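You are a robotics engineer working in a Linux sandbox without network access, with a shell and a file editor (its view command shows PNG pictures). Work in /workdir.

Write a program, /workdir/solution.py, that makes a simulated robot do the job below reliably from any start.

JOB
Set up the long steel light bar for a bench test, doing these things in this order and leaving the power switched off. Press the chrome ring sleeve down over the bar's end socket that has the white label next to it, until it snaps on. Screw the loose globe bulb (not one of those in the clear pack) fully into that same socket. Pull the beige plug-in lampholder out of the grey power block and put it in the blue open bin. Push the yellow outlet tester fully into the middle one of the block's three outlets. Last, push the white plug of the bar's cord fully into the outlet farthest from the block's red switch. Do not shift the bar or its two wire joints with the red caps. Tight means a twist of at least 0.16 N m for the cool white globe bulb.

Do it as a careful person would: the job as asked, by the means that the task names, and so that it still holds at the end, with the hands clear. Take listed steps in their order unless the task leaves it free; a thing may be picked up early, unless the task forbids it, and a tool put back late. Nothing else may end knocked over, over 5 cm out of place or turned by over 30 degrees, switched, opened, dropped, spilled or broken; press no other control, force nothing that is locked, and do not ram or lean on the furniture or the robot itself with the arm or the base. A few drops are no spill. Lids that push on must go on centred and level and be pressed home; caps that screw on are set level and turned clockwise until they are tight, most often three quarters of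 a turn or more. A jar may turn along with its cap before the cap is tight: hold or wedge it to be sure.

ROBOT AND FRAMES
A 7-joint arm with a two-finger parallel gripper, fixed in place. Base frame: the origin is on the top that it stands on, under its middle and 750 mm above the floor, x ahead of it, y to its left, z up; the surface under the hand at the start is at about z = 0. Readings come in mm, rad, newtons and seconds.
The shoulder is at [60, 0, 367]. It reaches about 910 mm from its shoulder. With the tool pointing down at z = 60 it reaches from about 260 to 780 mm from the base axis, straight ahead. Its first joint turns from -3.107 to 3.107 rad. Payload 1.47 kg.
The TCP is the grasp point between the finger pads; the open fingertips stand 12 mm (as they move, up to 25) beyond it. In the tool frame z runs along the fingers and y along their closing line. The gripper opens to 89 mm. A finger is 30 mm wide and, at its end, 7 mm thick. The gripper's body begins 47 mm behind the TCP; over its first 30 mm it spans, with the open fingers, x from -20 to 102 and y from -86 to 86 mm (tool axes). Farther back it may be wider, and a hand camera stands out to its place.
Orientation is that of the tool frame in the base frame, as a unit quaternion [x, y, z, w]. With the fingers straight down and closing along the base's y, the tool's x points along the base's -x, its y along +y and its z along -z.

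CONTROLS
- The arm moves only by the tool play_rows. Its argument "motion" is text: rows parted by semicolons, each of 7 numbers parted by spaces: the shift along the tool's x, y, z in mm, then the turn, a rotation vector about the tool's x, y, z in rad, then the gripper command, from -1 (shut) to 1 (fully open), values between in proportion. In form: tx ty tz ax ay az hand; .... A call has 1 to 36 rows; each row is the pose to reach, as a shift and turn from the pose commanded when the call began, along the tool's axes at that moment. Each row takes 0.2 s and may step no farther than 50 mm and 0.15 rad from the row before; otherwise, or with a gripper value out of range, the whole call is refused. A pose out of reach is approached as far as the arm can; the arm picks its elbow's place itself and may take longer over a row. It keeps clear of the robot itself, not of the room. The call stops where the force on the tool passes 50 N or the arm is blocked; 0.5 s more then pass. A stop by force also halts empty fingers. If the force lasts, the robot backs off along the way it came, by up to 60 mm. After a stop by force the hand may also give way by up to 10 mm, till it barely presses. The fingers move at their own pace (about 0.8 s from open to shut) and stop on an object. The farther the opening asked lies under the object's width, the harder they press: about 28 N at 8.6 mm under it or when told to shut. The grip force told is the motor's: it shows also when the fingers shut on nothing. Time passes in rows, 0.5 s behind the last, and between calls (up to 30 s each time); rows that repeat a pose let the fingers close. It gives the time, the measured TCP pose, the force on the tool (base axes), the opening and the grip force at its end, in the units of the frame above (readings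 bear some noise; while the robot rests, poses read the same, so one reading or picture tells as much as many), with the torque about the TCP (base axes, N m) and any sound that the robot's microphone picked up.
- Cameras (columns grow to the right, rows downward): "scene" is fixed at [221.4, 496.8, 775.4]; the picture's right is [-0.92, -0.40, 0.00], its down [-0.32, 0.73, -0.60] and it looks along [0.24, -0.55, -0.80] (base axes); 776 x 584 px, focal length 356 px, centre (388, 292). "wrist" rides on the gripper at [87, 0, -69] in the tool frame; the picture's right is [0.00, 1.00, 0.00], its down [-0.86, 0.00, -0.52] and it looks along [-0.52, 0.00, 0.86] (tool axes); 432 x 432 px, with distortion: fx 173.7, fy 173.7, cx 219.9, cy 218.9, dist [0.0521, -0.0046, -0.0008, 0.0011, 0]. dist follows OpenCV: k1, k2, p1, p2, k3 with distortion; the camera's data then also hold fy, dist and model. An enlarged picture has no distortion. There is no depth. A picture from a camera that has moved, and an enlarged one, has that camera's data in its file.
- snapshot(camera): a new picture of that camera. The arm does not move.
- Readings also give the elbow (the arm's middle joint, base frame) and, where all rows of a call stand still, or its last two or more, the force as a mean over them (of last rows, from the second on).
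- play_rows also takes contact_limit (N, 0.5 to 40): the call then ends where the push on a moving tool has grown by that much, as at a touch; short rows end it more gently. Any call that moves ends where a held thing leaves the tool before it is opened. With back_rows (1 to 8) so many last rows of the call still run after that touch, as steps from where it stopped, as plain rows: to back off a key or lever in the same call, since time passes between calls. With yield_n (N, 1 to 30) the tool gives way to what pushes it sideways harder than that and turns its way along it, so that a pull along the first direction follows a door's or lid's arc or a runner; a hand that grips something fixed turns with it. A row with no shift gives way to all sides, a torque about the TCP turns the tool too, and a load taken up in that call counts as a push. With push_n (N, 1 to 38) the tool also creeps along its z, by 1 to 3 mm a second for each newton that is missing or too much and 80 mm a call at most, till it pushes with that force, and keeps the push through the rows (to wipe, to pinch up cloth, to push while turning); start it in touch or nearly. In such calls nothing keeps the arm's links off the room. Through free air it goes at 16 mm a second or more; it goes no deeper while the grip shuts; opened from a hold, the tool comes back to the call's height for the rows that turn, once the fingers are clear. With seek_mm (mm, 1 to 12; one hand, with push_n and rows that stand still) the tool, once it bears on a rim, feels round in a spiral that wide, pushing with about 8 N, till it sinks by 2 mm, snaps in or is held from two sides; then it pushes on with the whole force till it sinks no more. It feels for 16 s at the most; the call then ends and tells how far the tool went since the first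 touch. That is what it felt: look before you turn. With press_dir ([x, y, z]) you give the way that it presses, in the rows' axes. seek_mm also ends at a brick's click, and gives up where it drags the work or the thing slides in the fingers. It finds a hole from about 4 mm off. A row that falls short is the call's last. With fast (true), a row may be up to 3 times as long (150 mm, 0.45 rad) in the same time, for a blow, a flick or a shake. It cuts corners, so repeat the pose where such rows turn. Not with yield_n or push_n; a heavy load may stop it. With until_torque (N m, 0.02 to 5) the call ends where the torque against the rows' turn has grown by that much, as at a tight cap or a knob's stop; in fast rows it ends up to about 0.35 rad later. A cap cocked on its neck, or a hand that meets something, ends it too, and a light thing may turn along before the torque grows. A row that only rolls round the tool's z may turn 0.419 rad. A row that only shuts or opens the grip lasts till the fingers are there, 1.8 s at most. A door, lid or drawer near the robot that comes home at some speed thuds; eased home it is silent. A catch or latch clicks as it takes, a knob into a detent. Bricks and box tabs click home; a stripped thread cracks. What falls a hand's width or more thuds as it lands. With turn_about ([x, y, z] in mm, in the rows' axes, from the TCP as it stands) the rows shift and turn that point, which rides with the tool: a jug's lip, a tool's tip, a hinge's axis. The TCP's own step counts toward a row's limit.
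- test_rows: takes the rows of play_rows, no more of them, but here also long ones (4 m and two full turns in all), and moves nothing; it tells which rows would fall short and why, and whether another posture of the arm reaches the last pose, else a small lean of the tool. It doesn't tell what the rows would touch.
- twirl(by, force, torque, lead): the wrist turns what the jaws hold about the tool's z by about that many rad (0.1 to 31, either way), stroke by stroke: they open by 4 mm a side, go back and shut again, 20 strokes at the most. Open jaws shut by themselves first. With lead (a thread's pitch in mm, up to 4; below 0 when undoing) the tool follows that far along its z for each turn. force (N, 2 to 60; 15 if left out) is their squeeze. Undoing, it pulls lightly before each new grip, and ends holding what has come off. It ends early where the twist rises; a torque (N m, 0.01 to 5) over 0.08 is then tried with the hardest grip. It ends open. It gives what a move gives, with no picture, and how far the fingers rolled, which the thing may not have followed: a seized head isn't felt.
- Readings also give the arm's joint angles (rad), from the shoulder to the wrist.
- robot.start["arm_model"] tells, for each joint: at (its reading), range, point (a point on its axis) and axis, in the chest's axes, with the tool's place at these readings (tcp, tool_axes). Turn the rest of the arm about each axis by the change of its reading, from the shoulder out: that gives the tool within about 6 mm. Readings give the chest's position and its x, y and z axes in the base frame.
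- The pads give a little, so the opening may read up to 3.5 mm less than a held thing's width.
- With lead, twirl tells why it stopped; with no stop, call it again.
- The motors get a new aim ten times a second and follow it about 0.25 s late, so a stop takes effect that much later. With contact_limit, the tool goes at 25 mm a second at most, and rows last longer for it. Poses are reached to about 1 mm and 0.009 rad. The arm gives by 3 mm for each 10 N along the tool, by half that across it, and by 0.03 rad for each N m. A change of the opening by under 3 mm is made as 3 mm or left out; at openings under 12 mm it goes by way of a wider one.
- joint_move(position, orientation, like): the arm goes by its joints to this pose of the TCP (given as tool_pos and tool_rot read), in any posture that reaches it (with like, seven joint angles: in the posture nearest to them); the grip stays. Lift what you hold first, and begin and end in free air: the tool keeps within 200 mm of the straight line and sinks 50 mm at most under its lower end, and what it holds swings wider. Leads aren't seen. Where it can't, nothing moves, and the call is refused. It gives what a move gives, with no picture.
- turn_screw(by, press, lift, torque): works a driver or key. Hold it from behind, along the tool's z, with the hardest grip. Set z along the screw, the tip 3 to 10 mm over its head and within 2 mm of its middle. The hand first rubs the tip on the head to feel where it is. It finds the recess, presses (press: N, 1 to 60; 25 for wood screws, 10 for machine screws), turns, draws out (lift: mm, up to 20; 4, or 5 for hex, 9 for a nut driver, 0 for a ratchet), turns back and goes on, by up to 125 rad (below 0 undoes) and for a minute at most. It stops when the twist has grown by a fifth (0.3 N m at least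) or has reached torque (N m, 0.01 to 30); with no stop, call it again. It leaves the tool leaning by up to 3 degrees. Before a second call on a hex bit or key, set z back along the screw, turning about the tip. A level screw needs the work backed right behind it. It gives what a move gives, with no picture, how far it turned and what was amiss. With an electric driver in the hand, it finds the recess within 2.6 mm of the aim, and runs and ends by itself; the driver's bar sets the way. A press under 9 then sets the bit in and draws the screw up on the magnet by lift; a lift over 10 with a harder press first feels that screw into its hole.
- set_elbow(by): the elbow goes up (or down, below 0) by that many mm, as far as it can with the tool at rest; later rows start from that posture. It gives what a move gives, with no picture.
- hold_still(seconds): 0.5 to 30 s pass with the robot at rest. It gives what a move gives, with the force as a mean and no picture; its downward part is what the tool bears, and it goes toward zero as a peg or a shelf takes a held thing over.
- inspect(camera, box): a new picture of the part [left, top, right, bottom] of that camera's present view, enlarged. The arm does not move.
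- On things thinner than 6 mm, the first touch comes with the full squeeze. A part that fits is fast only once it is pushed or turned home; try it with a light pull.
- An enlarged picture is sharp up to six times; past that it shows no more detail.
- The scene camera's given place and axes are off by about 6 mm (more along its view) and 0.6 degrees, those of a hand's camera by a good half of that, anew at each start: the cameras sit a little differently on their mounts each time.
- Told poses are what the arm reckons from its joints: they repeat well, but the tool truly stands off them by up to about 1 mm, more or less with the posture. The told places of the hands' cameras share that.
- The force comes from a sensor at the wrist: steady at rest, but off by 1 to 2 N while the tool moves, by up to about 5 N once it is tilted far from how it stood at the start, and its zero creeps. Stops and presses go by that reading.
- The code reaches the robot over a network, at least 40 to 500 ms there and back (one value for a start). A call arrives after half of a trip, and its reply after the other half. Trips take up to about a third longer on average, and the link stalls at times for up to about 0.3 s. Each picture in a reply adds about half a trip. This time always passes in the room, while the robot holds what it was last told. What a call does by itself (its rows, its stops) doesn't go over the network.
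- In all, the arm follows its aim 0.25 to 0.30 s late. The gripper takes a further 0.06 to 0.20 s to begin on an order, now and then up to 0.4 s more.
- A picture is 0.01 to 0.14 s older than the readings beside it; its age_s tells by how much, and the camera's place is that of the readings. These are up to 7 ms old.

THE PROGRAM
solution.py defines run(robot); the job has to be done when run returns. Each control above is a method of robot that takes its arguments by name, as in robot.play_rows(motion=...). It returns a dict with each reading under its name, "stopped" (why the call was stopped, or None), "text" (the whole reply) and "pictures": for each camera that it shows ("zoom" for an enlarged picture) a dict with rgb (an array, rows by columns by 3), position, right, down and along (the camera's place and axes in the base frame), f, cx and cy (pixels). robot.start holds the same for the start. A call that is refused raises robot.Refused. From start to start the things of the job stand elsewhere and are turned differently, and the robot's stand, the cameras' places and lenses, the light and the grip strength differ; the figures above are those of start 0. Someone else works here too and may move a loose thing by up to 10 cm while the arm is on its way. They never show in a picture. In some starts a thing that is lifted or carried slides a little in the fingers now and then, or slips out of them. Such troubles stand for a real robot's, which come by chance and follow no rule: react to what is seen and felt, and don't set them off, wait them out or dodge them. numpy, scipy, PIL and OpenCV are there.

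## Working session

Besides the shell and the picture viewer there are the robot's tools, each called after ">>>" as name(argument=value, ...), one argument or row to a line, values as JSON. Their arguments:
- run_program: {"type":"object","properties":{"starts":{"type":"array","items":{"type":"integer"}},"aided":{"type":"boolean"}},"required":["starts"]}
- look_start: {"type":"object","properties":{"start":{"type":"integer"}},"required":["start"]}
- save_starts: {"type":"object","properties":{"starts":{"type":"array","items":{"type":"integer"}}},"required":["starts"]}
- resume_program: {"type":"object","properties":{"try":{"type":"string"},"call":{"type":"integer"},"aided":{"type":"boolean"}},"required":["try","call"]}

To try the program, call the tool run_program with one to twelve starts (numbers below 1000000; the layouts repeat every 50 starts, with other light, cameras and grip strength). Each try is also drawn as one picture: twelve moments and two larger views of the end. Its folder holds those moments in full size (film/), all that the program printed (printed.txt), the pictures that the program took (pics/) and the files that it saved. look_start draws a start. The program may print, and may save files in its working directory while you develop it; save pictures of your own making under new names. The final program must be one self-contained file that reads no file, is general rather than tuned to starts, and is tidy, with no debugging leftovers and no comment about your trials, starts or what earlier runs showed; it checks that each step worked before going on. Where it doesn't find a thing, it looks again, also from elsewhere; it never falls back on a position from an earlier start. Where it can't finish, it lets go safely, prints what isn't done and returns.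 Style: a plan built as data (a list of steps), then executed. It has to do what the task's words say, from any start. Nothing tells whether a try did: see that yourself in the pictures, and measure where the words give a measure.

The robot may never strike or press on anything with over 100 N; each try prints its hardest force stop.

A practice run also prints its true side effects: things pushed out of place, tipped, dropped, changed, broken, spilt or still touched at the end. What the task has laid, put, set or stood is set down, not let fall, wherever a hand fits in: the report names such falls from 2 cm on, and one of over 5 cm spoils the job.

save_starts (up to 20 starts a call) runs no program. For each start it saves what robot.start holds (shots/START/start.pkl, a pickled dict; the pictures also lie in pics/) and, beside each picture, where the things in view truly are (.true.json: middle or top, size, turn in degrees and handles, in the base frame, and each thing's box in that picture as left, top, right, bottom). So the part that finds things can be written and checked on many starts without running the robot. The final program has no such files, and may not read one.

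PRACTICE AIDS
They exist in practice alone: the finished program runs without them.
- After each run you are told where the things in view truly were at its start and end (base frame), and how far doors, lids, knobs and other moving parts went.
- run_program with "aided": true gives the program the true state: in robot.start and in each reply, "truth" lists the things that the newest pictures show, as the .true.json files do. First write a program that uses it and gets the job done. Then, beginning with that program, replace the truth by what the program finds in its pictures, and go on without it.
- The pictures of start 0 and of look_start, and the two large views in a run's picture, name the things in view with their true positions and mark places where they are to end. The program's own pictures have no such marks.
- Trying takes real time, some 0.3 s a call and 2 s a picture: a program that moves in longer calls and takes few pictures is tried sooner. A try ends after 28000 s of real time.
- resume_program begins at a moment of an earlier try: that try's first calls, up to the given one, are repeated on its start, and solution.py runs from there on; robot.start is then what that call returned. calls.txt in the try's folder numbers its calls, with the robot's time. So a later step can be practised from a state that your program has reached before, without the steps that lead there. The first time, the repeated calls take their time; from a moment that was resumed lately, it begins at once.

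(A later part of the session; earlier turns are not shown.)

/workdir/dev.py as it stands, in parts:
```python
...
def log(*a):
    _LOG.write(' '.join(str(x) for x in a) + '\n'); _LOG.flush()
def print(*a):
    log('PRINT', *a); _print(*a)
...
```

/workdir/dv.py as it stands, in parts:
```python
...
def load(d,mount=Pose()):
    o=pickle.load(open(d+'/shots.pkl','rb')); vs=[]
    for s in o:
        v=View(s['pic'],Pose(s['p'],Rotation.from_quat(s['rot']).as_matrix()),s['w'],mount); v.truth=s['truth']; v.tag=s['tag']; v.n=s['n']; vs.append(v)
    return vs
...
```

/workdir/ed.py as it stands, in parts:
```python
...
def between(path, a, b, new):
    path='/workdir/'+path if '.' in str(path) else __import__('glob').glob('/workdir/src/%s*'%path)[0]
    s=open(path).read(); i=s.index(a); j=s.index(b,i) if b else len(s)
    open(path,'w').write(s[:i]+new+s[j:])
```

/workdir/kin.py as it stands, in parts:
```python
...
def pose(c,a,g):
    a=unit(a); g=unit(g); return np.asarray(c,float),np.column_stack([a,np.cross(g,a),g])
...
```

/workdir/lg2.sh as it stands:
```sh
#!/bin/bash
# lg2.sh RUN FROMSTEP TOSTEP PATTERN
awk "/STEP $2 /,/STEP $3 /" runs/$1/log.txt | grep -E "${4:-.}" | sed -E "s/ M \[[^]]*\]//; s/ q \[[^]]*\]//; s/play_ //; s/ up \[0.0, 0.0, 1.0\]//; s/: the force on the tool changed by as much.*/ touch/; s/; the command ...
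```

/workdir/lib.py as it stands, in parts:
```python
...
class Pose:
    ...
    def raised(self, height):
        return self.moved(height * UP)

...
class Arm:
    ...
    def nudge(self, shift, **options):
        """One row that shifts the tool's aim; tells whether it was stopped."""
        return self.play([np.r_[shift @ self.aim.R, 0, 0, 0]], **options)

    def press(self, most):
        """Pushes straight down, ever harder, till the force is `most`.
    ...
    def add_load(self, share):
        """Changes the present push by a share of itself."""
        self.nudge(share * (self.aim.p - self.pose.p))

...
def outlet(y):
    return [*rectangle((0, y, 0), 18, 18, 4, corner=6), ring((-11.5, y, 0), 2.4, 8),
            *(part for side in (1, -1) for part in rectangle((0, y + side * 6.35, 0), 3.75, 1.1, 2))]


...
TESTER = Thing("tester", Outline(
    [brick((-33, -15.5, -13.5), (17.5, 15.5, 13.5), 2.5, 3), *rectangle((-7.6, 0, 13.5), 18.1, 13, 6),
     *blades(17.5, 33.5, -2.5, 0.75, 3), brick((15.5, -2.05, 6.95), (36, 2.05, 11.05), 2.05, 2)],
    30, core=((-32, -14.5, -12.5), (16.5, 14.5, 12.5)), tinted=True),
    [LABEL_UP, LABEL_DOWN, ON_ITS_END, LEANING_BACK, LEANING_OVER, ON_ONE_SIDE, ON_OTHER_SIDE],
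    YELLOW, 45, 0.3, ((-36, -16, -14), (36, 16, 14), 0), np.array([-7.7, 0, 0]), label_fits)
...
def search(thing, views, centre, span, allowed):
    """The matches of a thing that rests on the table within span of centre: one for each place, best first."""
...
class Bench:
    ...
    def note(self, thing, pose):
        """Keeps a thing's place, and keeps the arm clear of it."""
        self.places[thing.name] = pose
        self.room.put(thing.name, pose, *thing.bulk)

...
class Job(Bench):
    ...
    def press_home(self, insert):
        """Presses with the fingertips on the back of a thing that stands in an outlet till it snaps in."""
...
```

```bash
cd /workdir; W=190 ./lg2.sh 082_start222 8 9 "press_home|start_in_outlet|PRINT|HELD" | grep -vE "press>nudge" | head -120
```

```text
PRINT While trying to push the tester into the middle outlet: the tester slipped out of the fingers.
PRINT While trying to push the tester into the middle outlet: the tester slipped out of the fingers.
PRINT Looking again: the tester is no longer where it was.
#403 plug_in>start_in_outlet>line_up>line t746 [ 251.9 -244.8 117.8] F [-0.2 0.5 -0.3] w 31.9 
#404 pic 72 plug_in>start_in_outlet>line_up>follow_slide>zoom
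 HELD tester world error of new held [-0.3 -0.2 -0.5] tilt 0 
#405 plug_in>start_in_outlet>line_up>settle>line t750 [ 251.9 -245.4 107.7] F [-0.4 0.8 0. ] w 31.9 
#406 plug_in>start_in_outlet>slide_over>settle>line t751 [ 251.9 -244.5 107.7] F [-0.5 0.7 0. ] w 31.9 
#407 plug_in>start_in_outlet>touch_down>line t753 [ 252.3 -244.8 100.6] F [0. 0.2 0.8] w 31.9 ["stopped in row 6 touch
#408 plug_in>start_in_outlet t770 [ 253.1 -245.5 100.4] F [-0.7 1.7 6.6] w 31.9 ['the tool went since the first touch: [0.6, -0.6, -0.1]']
#409 plug_in>start_in_outlet>line t771 [ 250.7 -245.4 105.7] F [0. 0.5 0. ] w 31.9 
#410 pic 73 plug_in>start_in_outlet>follow_slide>zoom
 HELD tester world error of new held [-0.3 0.5 -0.3] tilt 1 
#411 plug_in>start_in_outlet>slide_over>settle>line t775 [ 254.2 -245.1 105.3] F [-0.2 0.1 -0.2] w 31.9 
#412 plug_in>start_in_outlet>touch_down>line t776 [ 255.5 -245.2 100.7] F [-0.4 0.2 0.5] w 31.9 ["stopped in row 5 touch
#413 plug_in>start_in_outlet t795 [ 254.4 -246.4 90.2] F [ 0.5 -0.3 0.4] w 31.9 ['the tool went since the first touch: [-1.2, -1.1, -10.4]', 'stopped in row 3: it sank and bears again, or is
#418 plug_in>start_in_outlet>add_load>nudge t800 [ 254.5 -246.4 90. ] F [-0.5 -0.3 0.9] w 31.9 
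#419 plug_in>start_in_outlet>is_caught>nudge t801 [ 254.5 -246. 90.1] F [-1. -4. -0.6] w 31.9 
#420 plug_in>start_in_outlet>is_caught>nudge t802 [ 254.4 -246.7 90.1] F [0.1 3.2 1.9] w 31.9 
#421 plug_in>start_in_outlet>is_caught>nudge t802 [ 254.4 -246.6 90.1] F [-0.3 0.4 0.6] w 31.9 
#422 plug_in>start_in_outlet>let_go>grip t804 [ 254.3 -246.5 90. ] F [-0.1 -0.2 0.6] w 52.9 
#423 plug_in>start_in_outlet>let_go>line t806 [ 280.2 -247.6 131.3] F [-0.2 0.1 0.2] w 52.9 
#424 plug_in>start_in_outlet>let_go>line t808 [ 281.2 -248.5 192.3] F [-0.6 0.3 0.5] w 52.9 
#425 plug_in>press_home>grip t810 [ 281.2 -248.4 192.2] F [-0.5 0.4 0.6] w 0.0 
#426 joint plug_in>press_home>approach>travel t811 [ 238.3 -245.1 187.6] F [-0.3 0.2 0.2] w 0.0 
#427 plug_in>press_home>line t814 [ 237.7 -244.9 128.9] F [-0.2 0.6 0.4] w 0.0 
#428 plug_in>press_home>grip t816 [ 237.9 -245.1 129.2] F [-0.1 0.5 0.2] w 0.0 
#429 plug_in>press_home>line t817 [ 238.6 -245.9 126.4] F [0.1 0.3 1. ] w 0.0 ["stopped in row 4 touch
#442 plug_in>press_home>add_load>nudge t828 [ 238.2 -245.8 125. ] F [-0.4 0.6 1. ] w 0.0 ['stopped in row 1: the force on the tool passed its limit at 64 N (the readings are from after the s
#443 plug_in>press_home>add_load>nudge t829 [ 238.5 -245.9 125.3] F [-0.4 0.2 0.4] w 0.0 
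#444 plug_in>press_home>grip t830 [ 238.5 -245.9 125.4] F [-0.5 0.2 0.3] w 0.0 
#445 plug_in>press_home>line t832 [ 238.6 -245.4 187.8] F [ 0.1 -0.2 -0.3] w 0.0 
PRINT While trying to push the tester into the middle outlet: the tester did not snap in.
#450 plug_in>press_home>grip t839 [ 244.4 -253.7 150.9] F [-0.3 0.3 0. ] w 0.0 
#451 joint plug_in>press_home>approach>travel t841 [ 238.5 -244.6 187.9] F [-0.3 -0.3 0.1] w 0.0 
#452 plug_in>press_home>line t845 [ 238.7 -246.1 124.7] F [-0.3 0. 0.4] w 0.0 ["stopped in row 8 touch
#453 plug_in>press_home>grip t846 [ 238.7 -245.9 124.7] F [-0.5 0.1 0.2] w 0.0 
#454 plug_in>press_home>line t847 [ 238.6 -245.7 124.7] F [-0.4 0.8 0.8] w 0.0 ["stopped in row 3 touch
#467 plug_in>press_home>add_load>nudge t859 [ 238.2 -245.7 123.5] F [-1.1 0.6 0.8] w 0.0 ['stopped in row 1: the force on the tool passed its limit at 63 N (the readings are from after the s
#468 plug_in>press_home>add_load>nudge t860 [ 238.4 -245.9 123.6] F [-0.8 0.3 0.2] w 0.0 
#469 plug_in>press_home>grip t861 [ 238.4 -245.9 123.7] F [-0.6 0.1 0.1] w 0.0 
#470 plug_in>press_home>line t862 [ 238.4 -245.2 188.3] F [-0.3 0.4 -0.1] w 0.0 
PRINT While trying to push the tester into the middle outlet: the tester did not snap in.
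#475 plug_in>press_home>grip t869 [ 244.8 -253.8 150.7] F [-0.1 0.2 0. ] w 0.0 
#476 joint plug_in>press_home>approach>travel t871 [ 238.6 -244.8 187.6] F [-0.2 0.1 -0.1] w 0.0 
#477 plug_in>press_home>line t874 [ 238.7 -245.4 123.4] F [ 0. -0.1 0.7] w 0.0 ["stopped in row 7 touch
#478 plug_in>press_home>grip t876 [ 238.6 -245.3 123.4] F [-0.2 0.2 0.5] w 0.0 
#479 plug_in>press_home>line t877 [ 238.7 -245.4 123.3] F [-0.4 0.2 0.9] w 0.0 ["stopped in row 3 touch
#492 plug_in>press_home>add_load>nudge t888 [ 238.7 -245.2 122.9] F [-1.3 1.1 3.4] w 0.0 ['stopped in row 1: the force on the tool passed its limit at 61 N (the readings are from after the s
#493 plug_in>press_home>add_load>nudge t889 [ 238.7 -245.3 122.9] F [-1.3 1. 3.2] w 0.0 
#494 plug_in>press_home>grip t890 [ 238.7 -245.4 122.9] F [-1.5 0.8 3.1] w 0.0 
#495 plug_in>press_home>line t892 [ 238.2 -245. 187.3] F [-0.3 0.2 0.3] w 0.0 
PRINT While trying to push the tester into the middle outlet: the tester did not snap in.
#500 plug_in>press_home>grip t898 [ 244.7 -254.1 150.2] F [-0.4 0.2 0. ] w 0.0 
#501 joint plug_in>press_home>approach>travel t900 [ 238.6 -245.2 188.2] F [ 0. 0. -0.2] w 0.0 
#502 plug_in>press_home>line t904 [ 238.2 -245.4 122.8] F [-1. 0. 1.] w 0.0 ["stopped in row 7 touch
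#503 plug_in>press_home>grip t905 [ 238.2 -245.4 122.9] F [-0.7 0. 0.8] w 0.0 
#504 plug_in>press_home>line t906 [ 238.1 -245.4 122.9] F [-0.8 0.1 0.8] w 0.0 ["stopped in row 3 touch
#516 plug_in>press_home>add_load>nudge t917 [ 238.2 -244.7 122.8] F [-2. 1.9 3.4] w 0.0 ['stopped in row 1: the force on the tool passed its limit at 58 N (the readings are from after the st
#517 plug_in>press_home>add_load>nudge t918 [ 238.2 -244.8 122.8] F [-1.9 0.7 3.6] w 0.0 
#518 plug_in>press_home>grip t919 [ 238.2 -244.8 122.8] F [-2. 0.6 3.6] w 0.0 
#519 plug_in>press_home>line t921 [ 238.3 -245.2 187.4] F [-0.2 0.1 -0.2] w 0.0 
PRINT While trying to push the tester into the middle outlet: the tester did not snap in.
#524 plug_in>press_home>grip t927 [ 244.5 -253.8 150.5] F [-0.4 0.2 -0.1] w 0.0 
#525 joint plug_in>press_home>approach>travel t929 [ 238.4 -245.4 187.5] F [-0.2 0.3 -0.3] w 0.0 
#526 plug_in>press_home>line t933 [ 238.5 -245.4 122.8] F [-0.1 -0.1 1.1] w 0.0 ["stopped in row 7 touch
#527 plug_in>press_home>grip t934 [ 238.6 -245.4 122.8] F [-0.4 -0.2 1. ] w 0.0 
#528 plug_in>press_home>line t935 [ 238.5 -245.3 122.8] F [-0.4 0. 0.9] w 0.0 ["stopped in row 2 touch
#541 plug_in>press_home>add_load>nudge t947 [ 238.4 -244.8 122.6] F [-1.3 0.7 3. ] w 0.0 ['stopped in row 1: the force on the tool passed its limit at 67 N (the readings are from after the s
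#542 plug_in>press_home>add_load>nudge t948 [ 238.4 -244.9 122.5] F [-1.7 1. 3.2] w 0.0 
#543 plug_in>press_home>grip t949 [ 238.4 -245. 122.5] F [-1.6 0.9 3.4] w 0.0 
#544 plug_in>press_home>line t950 [ 238.5 -245.3 187.2] F [-0.2 0.3 -0.2] w 0.0 
PRINT While trying to push the tester into the middle outlet: the tester did not snap in.
#549 plug_in>press_home>grip t957 [ 244.5 -253.7 150.7] F [-0.2 0.6 -0.2] w 0.0 
#550 joint plug_in>press_home>approach>travel t959 [ 238.6 -245.7 187.8] F [-0.1 0.1 0.2] w 0.0 
#551 plug_in>press_home>line t963 [ 238.2 -245.7 122.7] F [-0.5 -0.3 1.1] w 0.0 ["stopped in row 7 touch
#552 plug_in>press_home>grip t964 [ 238.2 -245.7 122.7] F [-0.5 -0.2 0.8] w 0.0 
#553 plug_in>press_home>line t965 [ 238.4 -245.7 122.8] F [0.1 0. 0.7] w 0.0 ["stopped in row 2 touch
#566 plug_in>press_home>add_load>nudge t977 [ 237.1 -244.1 121.3] F [0.8 0.1 1.5] w 0.0 ['heard: snap', 'stopped in row 1: the force on the tool passed its limit at 53 N (the readings are fr
#567 plug_in>press_home>add_load>nudge t978 [ 238. -245.5 121.3] F [-0.2 0.5 -0.2] w 0.0 
#568 plug_in>press_home>grip t979 [ 238. -245.4 121.3] F [-0.2 0.4 -0.2] w 0.0 
#569 plug_in>press_home>line t980 [ 239.5 -246.6 187.9] F [-0.3 0.1 -0.7] w 0.0 
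```

```bash
cd /workdir; python sp.py 082_start217 "stands_in" 3 500 raw; python - <<'E'
import pickle
S=pickle.load(open('runs/082_start222/shots.pkl','rb'))
for i,s in enumerate(S):
    if i>=71 and i<82:
        t=[x for x in s['truth'] or [] if 'tester' in x['name']]
        print(i,s['n'],s['tag'][-30:],[{k:v for k,v in x.items() if k not in('box','name','size')} for x in t])
E
```

```text
71 393 _ready>take_up>pick>track>zoom [{'centre': [421.0, 56.0, 14.0], 'yaw': 180.0, 'tilt': 90, 'foot_top_z': [0.0, 27.0]}]
72 404 tlet>line_up>follow_slide>zoom [{'centre': [238.0, -245.0, 93.0], 'yaw': -90.0, 'tilt': 0, 'foot_top_z': [57.0, 129.0]}]
73 410 rt_in_outlet>follow_slide>zoom [{'centre': [237.0, -245.0, 81.0], 'yaw': -90.0, 'tilt': 1, 'foot_top_z': [45.0, 117.0]}]
74 449 plug_in>stands_in>zoom [{'centre': [238.0, -245.0, 65.0], 'yaw': -90.0, 'tilt': 4, 'foot_top_z': [28.0, 101.0]}]
75 474 plug_in>stands_in>zoom [{'centre': [238.0, -244.0, 63.0], 'yaw': -90.0, 'tilt': 4, 'foot_top_z': [27.0, 100.0]}]
76 499 plug_in>stands_in>zoom [{'centre': [238.0, -245.0, 63.0], 'yaw': -90.0, 'tilt': 4, 'foot_top_z': [26.0, 100.0]}]
77 523 plug_in>stands_in>zoom [{'centre': [238.0, -245.0, 63.0], 'yaw': -90.0, 'tilt': 4, 'foot_top_z': [26.0, 100.0]}]
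78 548 plug_in>stands_in>zoom [{'centre': [238.0, -245.0, 63.0], 'yaw': -90.0, 'tilt': 4, 'foot_top_z': [26.0, 99.0]}]
79 575 h_caps><genexpr>>views_of>zoom [{'centre': [237.0, -245.0, 60.0], 'yaw': -90.0, 'tilt': 1, 'foot_top_z': [23.0, 96.0]}]
80 577 cross_bar>fetch>find>zoom [{'centre': [237.0, -245.0, 60.0], 'yaw': -90.0, 'tilt': 1, 'foot_top_z': [23.0, 96.0]}]
81 580 ss_bar>fetch>find>examine>zoom [{'centre': [237.0, -245.0, 60.0], 'yaw': -90.0, 'tilt': 1, 'foot_top_z': [23.0, 96.0]}]
```

View /workdir/v/s.png

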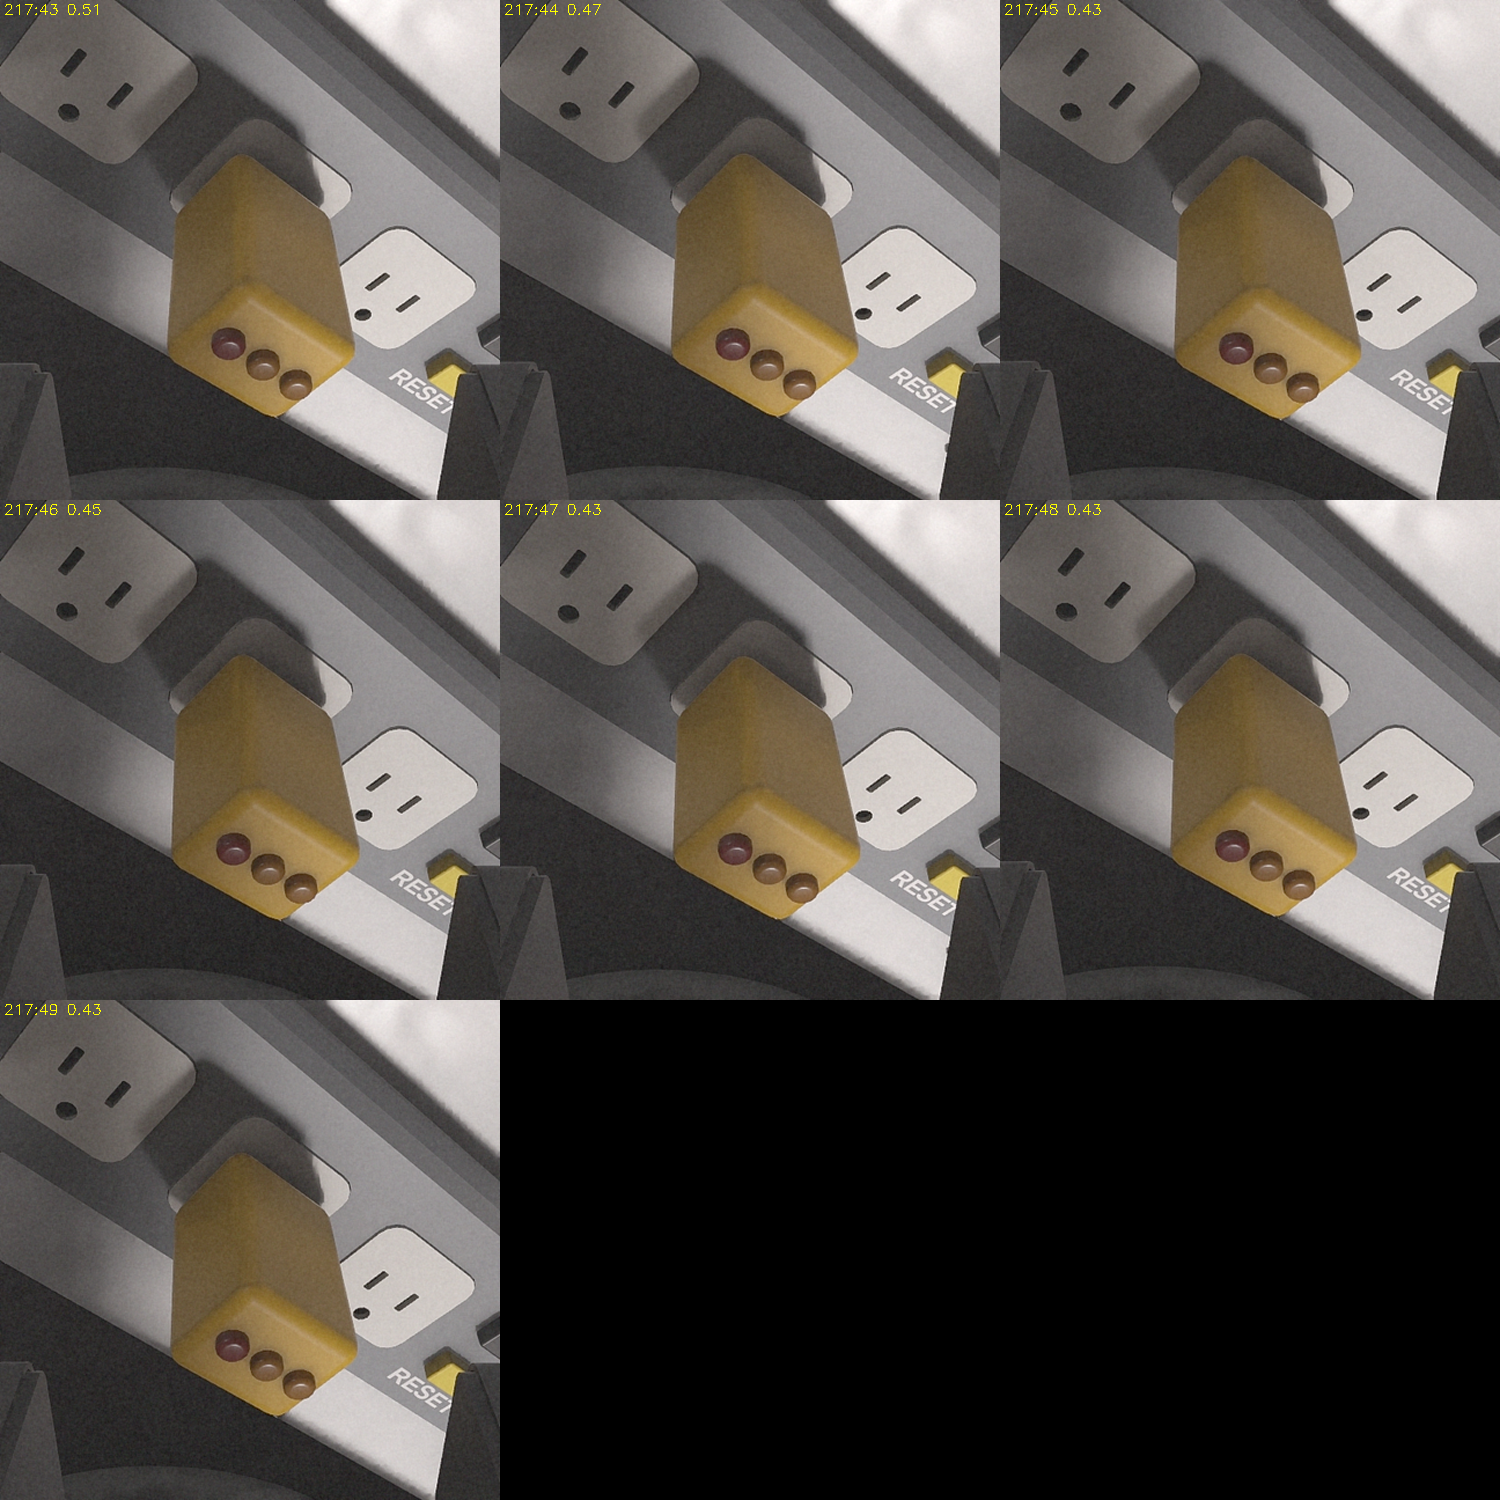

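```bash
cd /workdir; cat > t50.py <<'E'
import re,glob,sys,numpy as np
for d in sorted(glob.glob('runs/0[78]*_start*')):
    try: L=open(d+'/log.txt').read().split('\n')
    except: continue
    step='';rows=[]
    for l in L:
        if l.startswith('STEP'): step=l
        if 'press_home' in l and ('press>nudge' in l or 'add_load' in l):
            m=re.search(r't(\d+) \[(.*?)\] F \[(.*?)\] M \[(.*?)\]',l)
            rows.append((np.array(m[2].split(),float),np.array(m[3].split(),float),np.array(m[4].split(','),float),'snap' in l,'add_load' in l, re.search(r'limit at (\d+)',l)))
        elif rows:
            P=[r for r in rows if not r[4]]
            k=next((i for i,r in enumerate(rows) if r[3]),None)
            top=P[-1] if k is None or k>=len(P) else P[max(k-1,0)]
            print(d[5:], 'T' if 'tester' in step else 'P', 'xy',P[0][0][:2].round(0),'dz %.1f'%(P[0][0][2]-rows[-1][0][2]), 'F',top[1].round(0),'M',top[2].round(2), 'NO' if k is None else 'kick' if rows[k][4] else 'snap', [r[5][1] for r in rows if r[5]])
            rows=[]
E
python t50.py | grep " T " | tail -75
```

```text
071_start14 T xy [ 227. -195.] dz 5.0 F [ 1.  1. 23.] M [-0.08 -0.24  0.02] snap []
073_start12 T xy [231. 155.] dz 5.9 F [ 0. -1. 26.] M [ 0.07 -0.27 -0.04] snap []
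073_start15 T xy [ 237. -246.] dz 5.6 F [ 2. -0. 26.] M [0.02 0.08 0.02] snap []
073_start26 T xy [ 187. -245.] dz 6.2 F [ 0.  2. 32.] M [ 0.18  0.08 -0.03] snap []
074_start17 T xy [230. 155.] dz 5.0 F [-0.  0. 21.] M [ 0.03 -0.35  0.  ] snap []
074_start18 T xy [ 226. -196.] dz 4.3 F [-0. -0. 20.] M [ 0.03 -0.29  0.  ] snap []
074_start19 T xy [ 238. -245.] dz 5.3 F [ 1. -0. 25.] M [ 0.04  0.   -0.01] snap []
074_start21 T xy [ 239. -245.] dz 5.6 F [ 1.  1. 28.] M [ 0.    0.06 -0.01] snap []
074_start24 T xy [ 187. -188.] dz 5.1 F [ 0. -1. 20.] M [-0.2  -0.03  0.  ] snap []
074_start31 T xy [ 238. -295.] dz 5.4 F [-0.  0. 20.] M [ 0.01 -0.03  0.01] snap []
074_start33 T xy [ 237. -246.] dz 5.0 F [-0. -0. 20.] M [ 0.16 -0.12  0.04] snap []
074_start4 T xy [231. 155.] dz 5.5 F [ 1.  0. 21.] M [ 0.05 -0.14  0.01] snap []
075_start18 T xy [ 226. -196.] dz 4.9 F [ 0. -0. 20.] M [ 0.04 -0.29 -0.01] snap []
075_start4 T xy [232. 154.] dz 5.8 F [ 2. -0. 24.] M [ 0.02 -0.11  0.02] snap []
075_start57 T xy [ 239. -297.] dz 5.9 F [ 0. -0. 32.] M [ 0.   -0.02  0.  ] snap []
075_start59 T xy [ 188. -187.] dz 5.4 F [ 0.  0. 20.] M [-0.3   0.02  0.  ] snap []
075_start75 T xy [ 238. -246.] dz 5.2 F [ 1. -0. 20.] M [ 0.03 -0.01  0.  ] snap []
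075_start80 T xy [ 228. -196.] dz 5.6 F [ 1.  0. 25.] M [-0.05 -0.33  0.  ] snap []
076_start21 T xy [ 239. -245.] dz 6.3 F [ 1.  0. 27.] M [0.02 0.15 0.01] snap []
076_start52 T xy [231. 155.] dz 4.9 F [-0.  0. 20.] M [-0.02 -0.31  0.02] snap []
076_start55 T xy [ 238. -246.] dz 5.9 F [ 1.  0. 30.] M [-0.08 -0.01  0.  ] snap []
076_start64 T xy [ 227. -196.] dz 5.9 F [ 2. -2. 31.] M [ 0.17 -0.26 -0.05] snap []
076_start66 T xy [ 188. -246.] dz 4.8 F [ 1.  1. 20.] M [-0.08  0.11 -0.03] snap ['50']
076_start70 T xy [ 237. -245.] dz 5.7 F [ 1.  0. 28.] M [-0.01  0.03  0.  ] snap []
076_start74 T xy [ 187. -189.] dz 6.3 F [ 2. -0. 32.] M [-0.35  0.12  0.05] snap []
076_start81 T xy [ 238. -295.] dz 5.1 F [-0.  1. 25.] M [-0.05  0.02  0.02] snap []
077_start53 T xy [ 238. -246.] dz 6.3 F [ 1. -1. 26.] M [0.02 0.02 0.01] snap []
077_start58 T xy [ 226. -196.] dz 4.3 F [ 1. -1. 20.] M [ 0.09 -0.14 -0.02] snap []
077_start61 T xy [ 227. -196.] dz 5.2 F [ 1. -0. 25.] M [ 0.05 -0.31  0.02] snap []
077_start62 T xy [229. 154.] dz 5.9 F [ 0. -0. 25.] M [-0.02 -0.24  0.  ] snap []
077_start70 T xy [ 237. -244.] dz 6.1 F [ 1.  0. 28.] M [0.   0.05 0.02] snap []
077_start73 T xy [ 226. -195.] dz 6.8 F [ 0. -0. 26.] M [ 0.01 -0.35  0.  ] snap []
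077_start76 T xy [ 188. -246.] dz 5.6 F [-0.  2. 30.] M [ 0.1  -0.14  0.01] snap []
077_start78 T xy [ 239. -246.] dz 5.9 F [ 1. -0. 25.] M [ 0.04 -0.02 -0.01] snap []
080_start109 T xy [ 188. -188.] dz 5.6 F [ 0. -0. 22.] M [-0.24 -0.12 -0.02] snap []
080_start116 T xy [ 188. -245.] dz 6.3 F [ 0.  1. 28.] M [0.14 0.06 0.  ] snap []
080_start124 T xy [ 187. -186.] dz 6.0 F [ 1.  2. 26.] M [-0.35  0.05  0.02] snap []
080_start126 T xy [ 187. -245.] dz 5.8 F [-0.  1. 21.] M [ 0.08 -0.06 -0.01] snap []
080_start176 T xy [ 188. -245.] dz 6.1 F [ 0.  2. 33.] M [ 0.14  0.02 -0.02] snap []
082_start104 T xy [230. 155.] dz 5.7 F [ 1. -0. 28.] M [ 0.09 -0.27 -0.04] snap []
082_start201 T xy [ 237. -245.] dz 6.1 F [ 1.  0. 23.] M [0.02 0.05 0.01] snap []
082_start202 T xy [231. 156.] dz 6.2 F [ 1. -1. 28.] M [ 0.04 -0.25 -0.01] snap []
082_start205 T xy [ 238. -246.] dz 5.5 F [ 1.  0. 31.] M [-0.05 -0.03 -0.01] snap ['50']
082_start207 T xy [ 236. -296.] dz 4.9 F [ 0. -0. 20.] M [-0.06 -0.09  0.  ] snap ['50']
082_start208 T xy [ 227. -195.] dz 5.2 F [ 2.  1. 19.] M [-0.1  -0.09  0.03] snap []
082_start213 T xy [ 237. -245.] dz 5.3 F [ 0.  1. 19.] M [-0.03  0.01  0.02] snap []
082_start217 T xy [229. 155.] dz 4.1 F [-11.  -6.  39.] M [-0.15 -0.11 -0.01] NO ['59']
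082_start217 T xy [229. 155.] dz 0.4 F [-13.  -1.  40.] M [ 0.   -0.02 -0.03] NO ['56']
082_start217 T xy [229. 155.] dz 0.1 F [-14.  -1.  41.] M [ 0.   -0.07 -0.03] NO ['65']
082_start217 T xy [228. 155.] dz 0.1 F [-16.  -0.  41.] M [ 0.08 -0.02 -0.05] NO ['64']
082_start217 T xy [229. 155.] dz 0.2 F [-15.   0.  41.] M [ 0.07  0.04 -0.06] NO ['58']
082_start217 T xy [228. 154.] dz 0.1 F [-15.  -0.  41.] M [ 0.09  0.07 -0.05] NO ['59']
082_start217 T xy [228. 155.] dz 0.0 F [-17.   3.  38.] M [ 0.17  0.13 -0.05] NO ['54']
082_start217 T xy [229. 155.] dz 0.0 F [-15.  -0.  41.] M [ 0.04  0.07 -0.06] NO ['58']
082_start222 T xy [ 239. -246.] dz 0.9 F [-4.  6. 40.] M [ 0.13  0.   -0.02] NO ['64']
082_start222 T xy [ 239. -246.] dz 1.0 F [-9.  0. 40.] M [-0.03  0.04 -0.01] NO ['63']
082_start222 T xy [ 239. -246.] dz 0.4 F [-13.  -1.  40.] M [-0.05  0.24  0.  ] NO ['61']
082_start222 T xy [ 238. -246.] dz 0.0 F [-16.  -1.  38.] M [-0.06  0.18  0.02] NO ['58']
082_start222 T xy [ 238. -245.] dz 0.2 F [-16.  -1.  41.] M [0.01 0.22 0.02] NO ['67']
082_start222 T xy [ 239. -246.] dz 1.3 F [-1.  0. 38.] M [ 0.03 -0.05 -0.03] kick ['53']
082_start231 T xy [ 238. -296.] dz 4.7 F [-1. -0. 19.] M [-0.03 -0.14  0.01] snap []
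```

```bash
cd /workdir; cat res.py ed.py build.sh; sed -n 298,315p src/6_job.py; W=230 ./lg2.sh 082_start222 8 9 "press_home" | head -20; sed -n '/#309/,/#322/p' runs/082_start217/log.txt | cut -c1-170
```

```text
# res.py RUNDIR STEP [LAST]  -> hooks.py
import sys,pickle,zlib,base64,glob
d=sorted(glob.glob('runs/'+sys.argv[1]+'*'))[0]; i=int(sys.argv[2]); S=pickle.load(open(d+'/states.pkl','rb'))[i]
open('hooks.py','w').write('RESUME=%r\nFIRST=%d\nLAST=%s\n'%(base64.b64encode(zlib.compress(pickle.dumps(S))),i,sys.argv[3] if len(sys.argv)>3 else 99))
print(d,'call',S['n'])
def sub(path, old, new, count=1):
    path='/workdir/'+path if '.' in str(path) else __import__('glob').glob('/workdir/src/%s*'%path)[0]
    s=open(path).read()
    assert old in s, (path, old[:70])
    open(path,'w').write(s.replace(old,new,count))
def between(path, a, b, new):
    path='/workdir/'+path if '.' in str(path) else __import__('glob').glob('/workdir/src/%s*'%path)[0]
    s=open(path).read(); i=s.index(a); j=s.index(b,i) if b else len(s)
    open(path,'w').write(s[:i]+new+s[j:])
#!/bin/bash
# build.sh final | dev | exp
cd /workdir
case $1 in
 final) cat src/*.py > solution.py;;
 dev) cat src/*.py dev.py > solution.py; [ -f hooks.py ] && cat hooks.py >> solution.py;;
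 exp) cat src/*.py exp.py dev.py > solution.py; [ -f hooks.py ] && cat hooks.py >> solution.py;;
esac
cat src/*.py > lib.py
python -m py_compile solution.py && wc -l solution.py
(cd /tmp && python -c "import runpy; runpy.run_path(\"/workdir/solution.py\")") || echo IMPORT FAILED
        if not arm.heard("pop"):
            self.let_go()
            self.note(LAMPHOLDER, place)
            raise Trouble("the lampholder did not come out")
        self.lift(40)

    # The tester and the plug

    def plug_in(self, insert):
        seat = self.block @ insert.seat
        if not self.stands_in(insert.thing, seat):
            if not self.load:
                self.make_ready(insert)
            self.carry([(0, seat.raised(insert.prongs - 6))], skip=["block", TESTER.name],
                       lead=self.block.R @ insert.lead)
            self.start_in_outlet(insert)
        self.press_home(insert)

#425 plug_in>press_home>grip t810 [ 281.2 -248.4 192.2] F [-0.5 0.4 0.6] w 0.0 
#426 joint plug_in>press_home>approach>travel t811 [ 238.3 -245.1 187.6] F [-0.3 0.2 0.2] w 0.0 
#427 plug_in>press_home>line t814 [ 237.7 -244.9 128.9] F [-0.2 0.6 0.4] w 0.0 
#428 plug_in>press_home>grip t816 [ 237.9 -245.1 129.2] F [-0.1 0.5 0.2] w 0.0 
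#429 plug_in>press_home>line t817 [ 238.6 -245.9 126.4] F [0.1 0.3 1. ] w 0.0 ["stopped in row 4 touch
#430 plug_in>press_home>press>nudge t818 [ 238.6 -245.9 126.2] F [-0.4 0.9 3.1] w 0.0 
#431 plug_in>press_home>press>nudge t819 [ 238.8 -246.2 126.1] F [-1.7 2.4 8.5] w 0.0 
#432 plug_in>press_home>press>nudge t820 [ 238.9 -246.1 126. ] F [-1.9 2.3 10.9] w 0.0 
#433 plug_in>press_home>press>nudge t820 [ 238.9 -246. 125.9] F [-2.2 1.3 12.7] w 0.0 
#434 plug_in>press_home>press>nudge t821 [ 238.9 -246. 125.9] F [-1.5 3.7 18. ] w 0.0 
#435 plug_in>press_home>press>nudge t822 [ 238.8 -246.1 125.6] F [-1.9 4.7 21. ] w 0.0 
#436 plug_in>press_home>press>nudge t823 [ 238.6 -246.1 125.6] F [-0.8 5.7 25.1] w 0.0 
#437 plug_in>press_home>press>nudge t824 [ 238.5 -246.1 125.5] F [-1. 5.1 27.1] w 0.0 
#438 plug_in>press_home>press>nudge t825 [ 238.5 -246.2 125.4] F [-2.3 6.9 33. ] w 0.0 
#439 plug_in>press_home>press>nudge t826 [ 238.5 -246. 125.4] F [-2.5 6.6 34.7] w 0.0 
#440 plug_in>press_home>press>nudge t827 [ 238.5 -246. 125.3] F [-3.5 7.2 37.5] w 0.0 
#441 plug_in>press_home>press>nudge t828 [ 238.5 -245.9 125.3] F [-4. 6.5 39.5] w 0.0 
#442 plug_in>press_home>add_load>nudge t828 [ 238.2 -245.8 125. ] F [-0.4 0.6 1. ] w 0.0 ['stopped in row 1: the force on the tool passed its limit at 64 N (the readings are from after the stop)
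#443 plug_in>press_home>add_load>nudge t829 [ 238.5 -245.9 125.3] F [-0.4 0.2 0.4] w 0.0 
#444 plug_in>press_home>grip t830 [ 238.5 -245.9 125.4] F [-0.5 0.2 0.3] w 0.0 
#309 play_ plug_in>start_in_outlet t464 [252.  156.1  93.1] F [-0.3 -0.9  0.9] M [0.06, -0.09, -0.06] w 31.9 q [0.51, 0.19, 0.0, 2.63, 0.33, 0.82, 0.23] ['the tool went s
#310 play_ plug_in>start_in_outlet>press>nudge t465 [252.2 156.2  93.1] F [-0.6 -1.1  4.2] M [0.05, -0.03, -0.05] w 31.9 q [0.51, 0.19, 0.0, 2.63, 0.33, 0.82, 0.23] 
#311 play_ plug_in>start_in_outlet>press>nudge t466 [252.5 156.3  91.7] F [-1.5 -1.5  7.1] M [-0.01, 0.08, -0.04] w 31.9 q [0.51, 0.2, 0.0, 2.62, 0.33, 0.82, 0.23] 
#312 play_ plug_in>start_in_outlet>press>nudge t466 [252.  156.5  91. ] F [-0.7 -1.7  6.7] M [-0.03, -0.01, -0.03] w 31.9 q [0.51, 0.2, 0.0, 2.62, 0.33, 0.82, 0.23] 
#313 play_ plug_in>start_in_outlet>press>nudge t467 [251.9 156.1  89.6] F [-0.2  0.4  6.4] M [0.05, -0.06, -0.04] w 31.9 q [0.51, 0.2, 0.0, 2.63, 0.34, 0.81, 0.22] 
#314 play_ plug_in>start_in_outlet>press>nudge t468 [252.1 156.1  88.9] F [-0.4  0.4  9.7] M [0.07, 0.0, -0.04] w 31.9 q [0.51, 0.21, 0.0, 2.63, 0.34, 0.81, 0.22] 
#315 play_ plug_in>start_in_outlet>press>nudge t469 [252.  155.9  88.7] F [ 0.   2.3 11. ] M [0.15, 0.0, -0.06] w 31.9 q [0.51, 0.21, 0.0, 2.63, 0.34, 0.8, 0.21] 
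#316 play_ plug_in>start_in_outlet>press>nudge t470 [252.  155.7  88.2] F [-0.4  2.4 13.4] M [0.17, 0.03, -0.07] w 31.9 q [0.51, 0.21, 0.0, 2.63, 0.34, 0.8, 0.21] 
#317 play_ plug_in>start_in_outlet>press>nudge t470 [251.9 155.7  88.2] F [ 0.6  1.9 14.2] M [0.18, 0.0, -0.07] w 31.9 q [0.51, 0.21, 0.0, 2.63, 0.34, 0.8, 0.21] 
#318 play_ plug_in>start_in_outlet>add_load>nudge t471 [252.  156.   88.2] F [-0.7  0.3  0.9] M [0.12, -0.17, -0.06] w 31.9 q [0.51, 0.21, 0.0, 2.63, 0.34, 0.8, 0.22] 
#319 play_ plug_in>start_in_outlet>is_caught>nudge t472 [251.9 156.3  88.2] F [ 0.3 -4.3  1.5] M [-0.12, -0.18, 0.0] w 31.9 q [0.51, 0.21, 0.0, 2.62, 0.33, 0.8, 0.23] 
#320 play_ plug_in>start_in_outlet>is_caught>nudge t473 [251.9 155.3  88.1] F [-0.4  5.4 -0.9] M [0.32, -0.1, -0.12] w 31.9 q [0.5, 0.21, 0.0, 2.63, 0.34, 0.8, 0.21] 
#321 play_ plug_in>start_in_outlet>is_caught>nudge t474 [252.2 155.8  88.1] F [-1.1  0.4  3.8] M [0.11, -0.05, -0.07] w 31.9 q [0.51, 0.21, 0.0, 2.63, 0.34, 0.8, 0.22] 
#322 play_ plug_in>start_in_outlet>let_go>grip t475 [251.9 156.   87.1] F [-0.4 -0.3  0.4] M [0.02, -0.1, -0.01] w 52.8 q [0.51, 0.22, 0.0, 2.62, 0.33, 0.8, 0.23] 
```

```bash
cd /workdir; python t50.py | grep " P " | tail -42 | cut -c1-110; python - <<'E'
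from ed import *
between(2, '    def press(self, most):', '    def add_load(', '''    def press(self, most):
        """Pushes straight down, ever harder, till the force is `most`; tells whether that was stopped.

        The arm bends aside under the load, so its aim is led the other way. It also
        gives way to any push from the side, which would wedge a plug in its outlet.
        """
        idle = self.force
        for _ in range(60):
            load, bend = self.force - idle, self.aim.p - self.pose.p
            if load[2] >= most:
                break
            step = np.clip((most - load[2]) / 4, 1.0, 1.5)
            aside = 0.4 * load + step * bend / max(-bend[2], 3)
            if self.nudge(np.r_[np.clip(aside[:2], -2, 2), -step]):
                return True
        return False

''')
E
python res.py 082_start217 8 8; cat >> hooks.py <<'E'
_pi=_Job.plug_in
def _pi2(self, insert):
    if not hasattr(self,'once'):
        self.once=1
        self.note(TESTER, (self.block @ insert.seat).raised(6)); self.arm.opening=self.arm.width
        return self.press_home(insert)
    return _pi(self, insert)
_Job.plug_in=_pi2
E
./build.sh dev
```

```text
074_start17 P xy [241. 205.] dz 5.4 F [ 0. -0. 18.] M [ 0.15 -0.1   0.02] snap []
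074_start19 P xy [ 240. -198.] dz 4.5 F [ 0. -4. 17.] M [ 0.   -0.03  0.  ] snap []
074_start21 P xy [ 241. -199.] dz 9.3 F [ 1. -2. 24.] M [-0.11  0.05  0.01] snap []
074_start24 P xy [ 189. -155.] dz 5.4 F [ 2. -4. 24.] M [-0.01 -0.11 -0.05] snap []
074_start31 P xy [ 241. -245.] dz 5.8 F [ 0.  2. 29.] M [0.16 0.09 0.  ] snap ['50']
074_start33 P xy [ 241. -199.] dz 5.6 F [-1. -4. 30.] M [-0.1  -0.06  0.  ] snap []
075_start18 P xy [ 240. -152.] dz 5.7 F [-0. -5. 27.] M [0.07 0.   0.  ] snap []
075_start4 P xy [241. 205.] dz 6.1 F [ 1. -2. 22.] M [-0.02  0.02  0.  ] snap []
075_start57 P xy [ 242. -247.] dz 5.9 F [ 0.  0. 26.] M [ 0.01 -0.02 -0.01] snap []
075_start59 P xy [ 190. -154.] dz 11.2 F [ 1. -4. 18.] M [-0.19 -0.08 -0.02] snap []
075_start75 P xy [ 242. -200.] dz 6.5 F [-1. -3. 30.] M [ 0.   -0.01 -0.01] snap []
075_start80 P xy [ 242. -153.] dz 4.7 F [ 0. -2. 17.] M [-0.03 -0.1  -0.01] snap []
076_start21 P xy [ 241. -198.] dz 6.2 F [ 1. -2. 25.] M [-0.16  0.08  0.02] snap []
076_start52 P xy [241. 205.] dz 5.9 F [ 2. -0. 21.] M [-0.14  0.09  0.03] snap []
076_start55 P xy [ 241. -199.] dz 5.4 F [ 1. -1. 22.] M [-0.12 -0.02  0.  ] snap []
076_start64 P xy [ 241. -153.] dz 5.8 F [ 1. -4. 31.] M [0.01 0.17 0.04] snap []
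076_start66 P xy [ 191. -199.] dz 5.2 F [ 1. -1. 19.] M [-0.28  0.04 -0.01] snap []
076_start70 P xy [ 241. -198.] dz 5.6 F [-0. -4. 27.] M [-0.16  0.08  0.03] snap []
076_start74 P xy [ 189. -156.] dz 5.5 F [ 0. -2. 22.] M [-0.14  0.11  0.03] snap []
076_start81 P xy [ 240. -245.] dz 5.6 F [ 2.  3. 25.] M [ 0.06 -0.1  -0.01] snap []
077_start53 P xy [ 240. -200.] dz 6.0 F [-0. -2. 27.] M [-0.05 -0.02  0.02] snap []
077_start58 P xy [ 241. -153.] dz 5.1 F [ 1. -2. 24.] M [-0.06  0.14  0.05] snap []
077_start61 P xy [ 241. -152.] dz 5.8 F [ 1. -7. 22.] M [-0.08 -0.1  -0.02] snap []
077_start62 P xy [240. 204.] dz 6.9 F [ 2. -1. 26.] M [-0.04 -0.05 -0.01] snap []
077_start70 P xy [ 240. -197.] dz 6.1 F [ 1. -4. 28.] M [-0.12 -0.1   0.04] snap []
077_start73 P xy [ 240. -152.] dz 6.0 F [-1. -4. 30.] M [-0.22 -0.03 -0.01] snap []
077_start76 P xy [ 190. -200.] dz 5.4 F [-0. -1. 20.] M [-0.13 -0.2   0.  ] snap []
077_start78 P xy [ 242. -200.] dz 5.3 F [ 0. -2. 24.] M [-0.17 -0.02  0.  ] snap []
078_start76 P xy [ 191. -200.] dz 5.4 F [-0. -2. 17.] M [-0.09 -0.15  0.01] snap []
080_start109 P xy [ 190. -156.] dz 6.4 F [ 0. -3. 17.] M [-0.2  -0.06  0.01] snap []
080_start116 P xy [ 192. -199.] dz 5.9 F [ 2. -4. 21.] M [0.06 0.09 0.02] snap []
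080_start124 P xy [ 189. -154.] dz 6.3 F [ 1. -4. 16.] M [-0.26 -0.06  0.01] snap []
080_start126 P xy [ 190. -199.] dz 4.8 F [-0. -2. 18.] M [-0.09 -0.12 -0.01] snap []
080_start176 P xy [ 190. -201.] dz 4.9 F [ 4. -5. 30.] M [-0.27 -0.25 -0.05] snap []
082_start104 P xy [240. 205.] dz 5.8 F [ 1. -3. 32.] M [-0.09 -0.15 -0.01] snap ['50']
082_start201 P xy [ 240. -199.] dz 5.6 F [ 0. -2. 28.] M [-0.24  0.02  0.04] snap []
082_start202 P xy [241. 205.] dz 5.8 F [ 1. -1. 29.] M [-0.02 -0.05  0.01] snap []
082_start205 P xy [ 242. -200.] dz 6.5 F [ 1. -2. 27.] M [-0.08 -0.06  0.01] snap []
082_start208 P xy [ 240. -153.] dz 5.4 F [ 1. -4. 23.] M [-0.03  0.16  0.01] snap []
082_start213 P xy [ 240. -198.] dz 5.3 F [ 1. -3. 24.] M [-0.16 -0.04  0.01] snap []
082_start222 P xy [ 242. -199.] dz 4.5 F [ 1. -2. 16.] M [-0.09 -0.1  -0.03] snap []
082_start231 P xy [ 241. -246.] dz 5.6 F [ 1.  2. 30.] M [ 0.15 -0.21  0.02] snap []
runs/082_start217 call 218
2084 solution.py
```

>>> resume_program(
  try="082_start217",
  call=324,
  aided=true,
)

```text
start 217: the program ran to its end; ended at 501 s after 24 calls; force stops 0; side effects: none; picture: runs/083_start217/film.png
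truly, at the start (base frame, mm): fourth lampholder middle [279.0, 603.0, 17.0], turned to 0.0 degrees (shut -2.0, open 2.0); plug-in lampholder middle [240.0, 105.0, 53.0], turned -90.0 degrees; parts bin top [480.0, -33.0, 4.0], turned 180.0 degrees; outlet tester middle [329.0, 309.0, 14.0], turned -107.0 degrees; middle bench outlet middle [240.0, 155.0, 31.0], turned -90.0 degrees; extension cord plug middle [71.0, 720.0, 8.0], turned -91.0 degrees; left bench outlet middle [240.0, 205.0, 31.0], turned -90.0 degrees; parts dish middle [590.0, 195.0, 21.0], turned -90.0 degrees; battery cap middle [325.0, 223.0, 10.0], turned 99.0 degrees; voltage pen button middle [338.0, 136.0, 20.0], slid to -0.0 (shut 0.0, open 2.0); cool white globe bulb middle [440.0, 450.0, 50.0], turned -90.0 degrees; voltage pen middle [335.0, 150.0, 9.0], turned 99.0 degrees; parts bin middle [480.0, -33.0, 38.0], turned 180.0 degrees; power block switch middle [240.0, 8.0, 44.0], turned to -12.0 degrees (shut -12.0, open 12.0); cardboard bulb tray middle [605.0, -65.0, 14.0], turned -90.0 degrees; cross screwdriver middle [345.0, -75.0, 15.0], turned -84.0 degrees
truly, at the end (base frame, mm): plug-in lampholder middle [468.0, -24.0, 22.0], turned -117.0 degrees; parts bin top [480.0, -33.0, 4.0], turned -180.0 degrees; outlet tester middle [237.0, 155.0, 59.0], turned -90.0 degrees; middle bench outlet middle [240.0, 155.0, 31.0], turned -90.0 degrees; extension cord plug middle [71.0, 720.0, 8.0], turned -90.0 degrees; left bench outlet middle [240.0, 205.0, 31.0], turned -90.0 degrees; reset button middle [230.0, 66.0, 42.0], slid to -0.0 (shut 0.0, open 3.0); test button middle [250.0, 66.0, 42.0], slid to -0.0 (shut 0.0, open 3.0); voltage pen button middle [338.0, 136.0, 20.0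], slid to -0.0 (shut 0.0, open 2.0); power block switch middle [240.0, 8.0, 44.0], turned to -12.0 degrees (shut -12.0, open 12.0); voltage pen middle [335.0, 150.0, 9.0], turned 99.0 degrees; battery cap middle [325.0, 223.0, 10.0], turned 99.0 degrees; dimmer knob middle [240.0, -63.0, 47.0], turned to 135.0 degrees (shut -135.0, open 135.0); cross screwdriver middle [345.0, -75.0, 15.0], turned -84.0 degrees; pliers middle [183.0, -99.0, 8.0], turned 88.0 degrees; parts bin middle [480.0, -33.0, 38.0], turned -180.0 degrees
truly, parts that move: fourth lampholder turns from -2 (shut) to 2 (open) degrees: 0 at the start, 0 to 1.2 on the way, 1 at the end; voltage pen button slides from 0 (shut) to 2 (open) mm: -0 at the start, -0 to -0 on the way, -0 at the end; power block switch turns from -12 (shut) to 12 (open) degrees: -12 at the start, -12 to -12 on the way, -12 at the end; dimmer knob turns from -135 (shut) to 135 (open) degrees: 135 at the start, 135 to 135 on the way, 135 at the end; glass cleaner trigger turns from 0 (shut) to 20 (open) degrees: -0 at the start, -0 to -0 on the way, -0 at the end; third lampholder turns from -2 (shut) to 2 (open) degrees: 0 at the start, 0 to 0 on the way, 0 at the end; reset button slides from 0 (shut) to 3 (open) mm: -0 at the start, -0 to -0 on the way, -0 at the end; test button slides from 0 (shut) to 3 (open) mm: -0 at the start, -0 to -0 on the way, -0 at the end
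The job is done.
```

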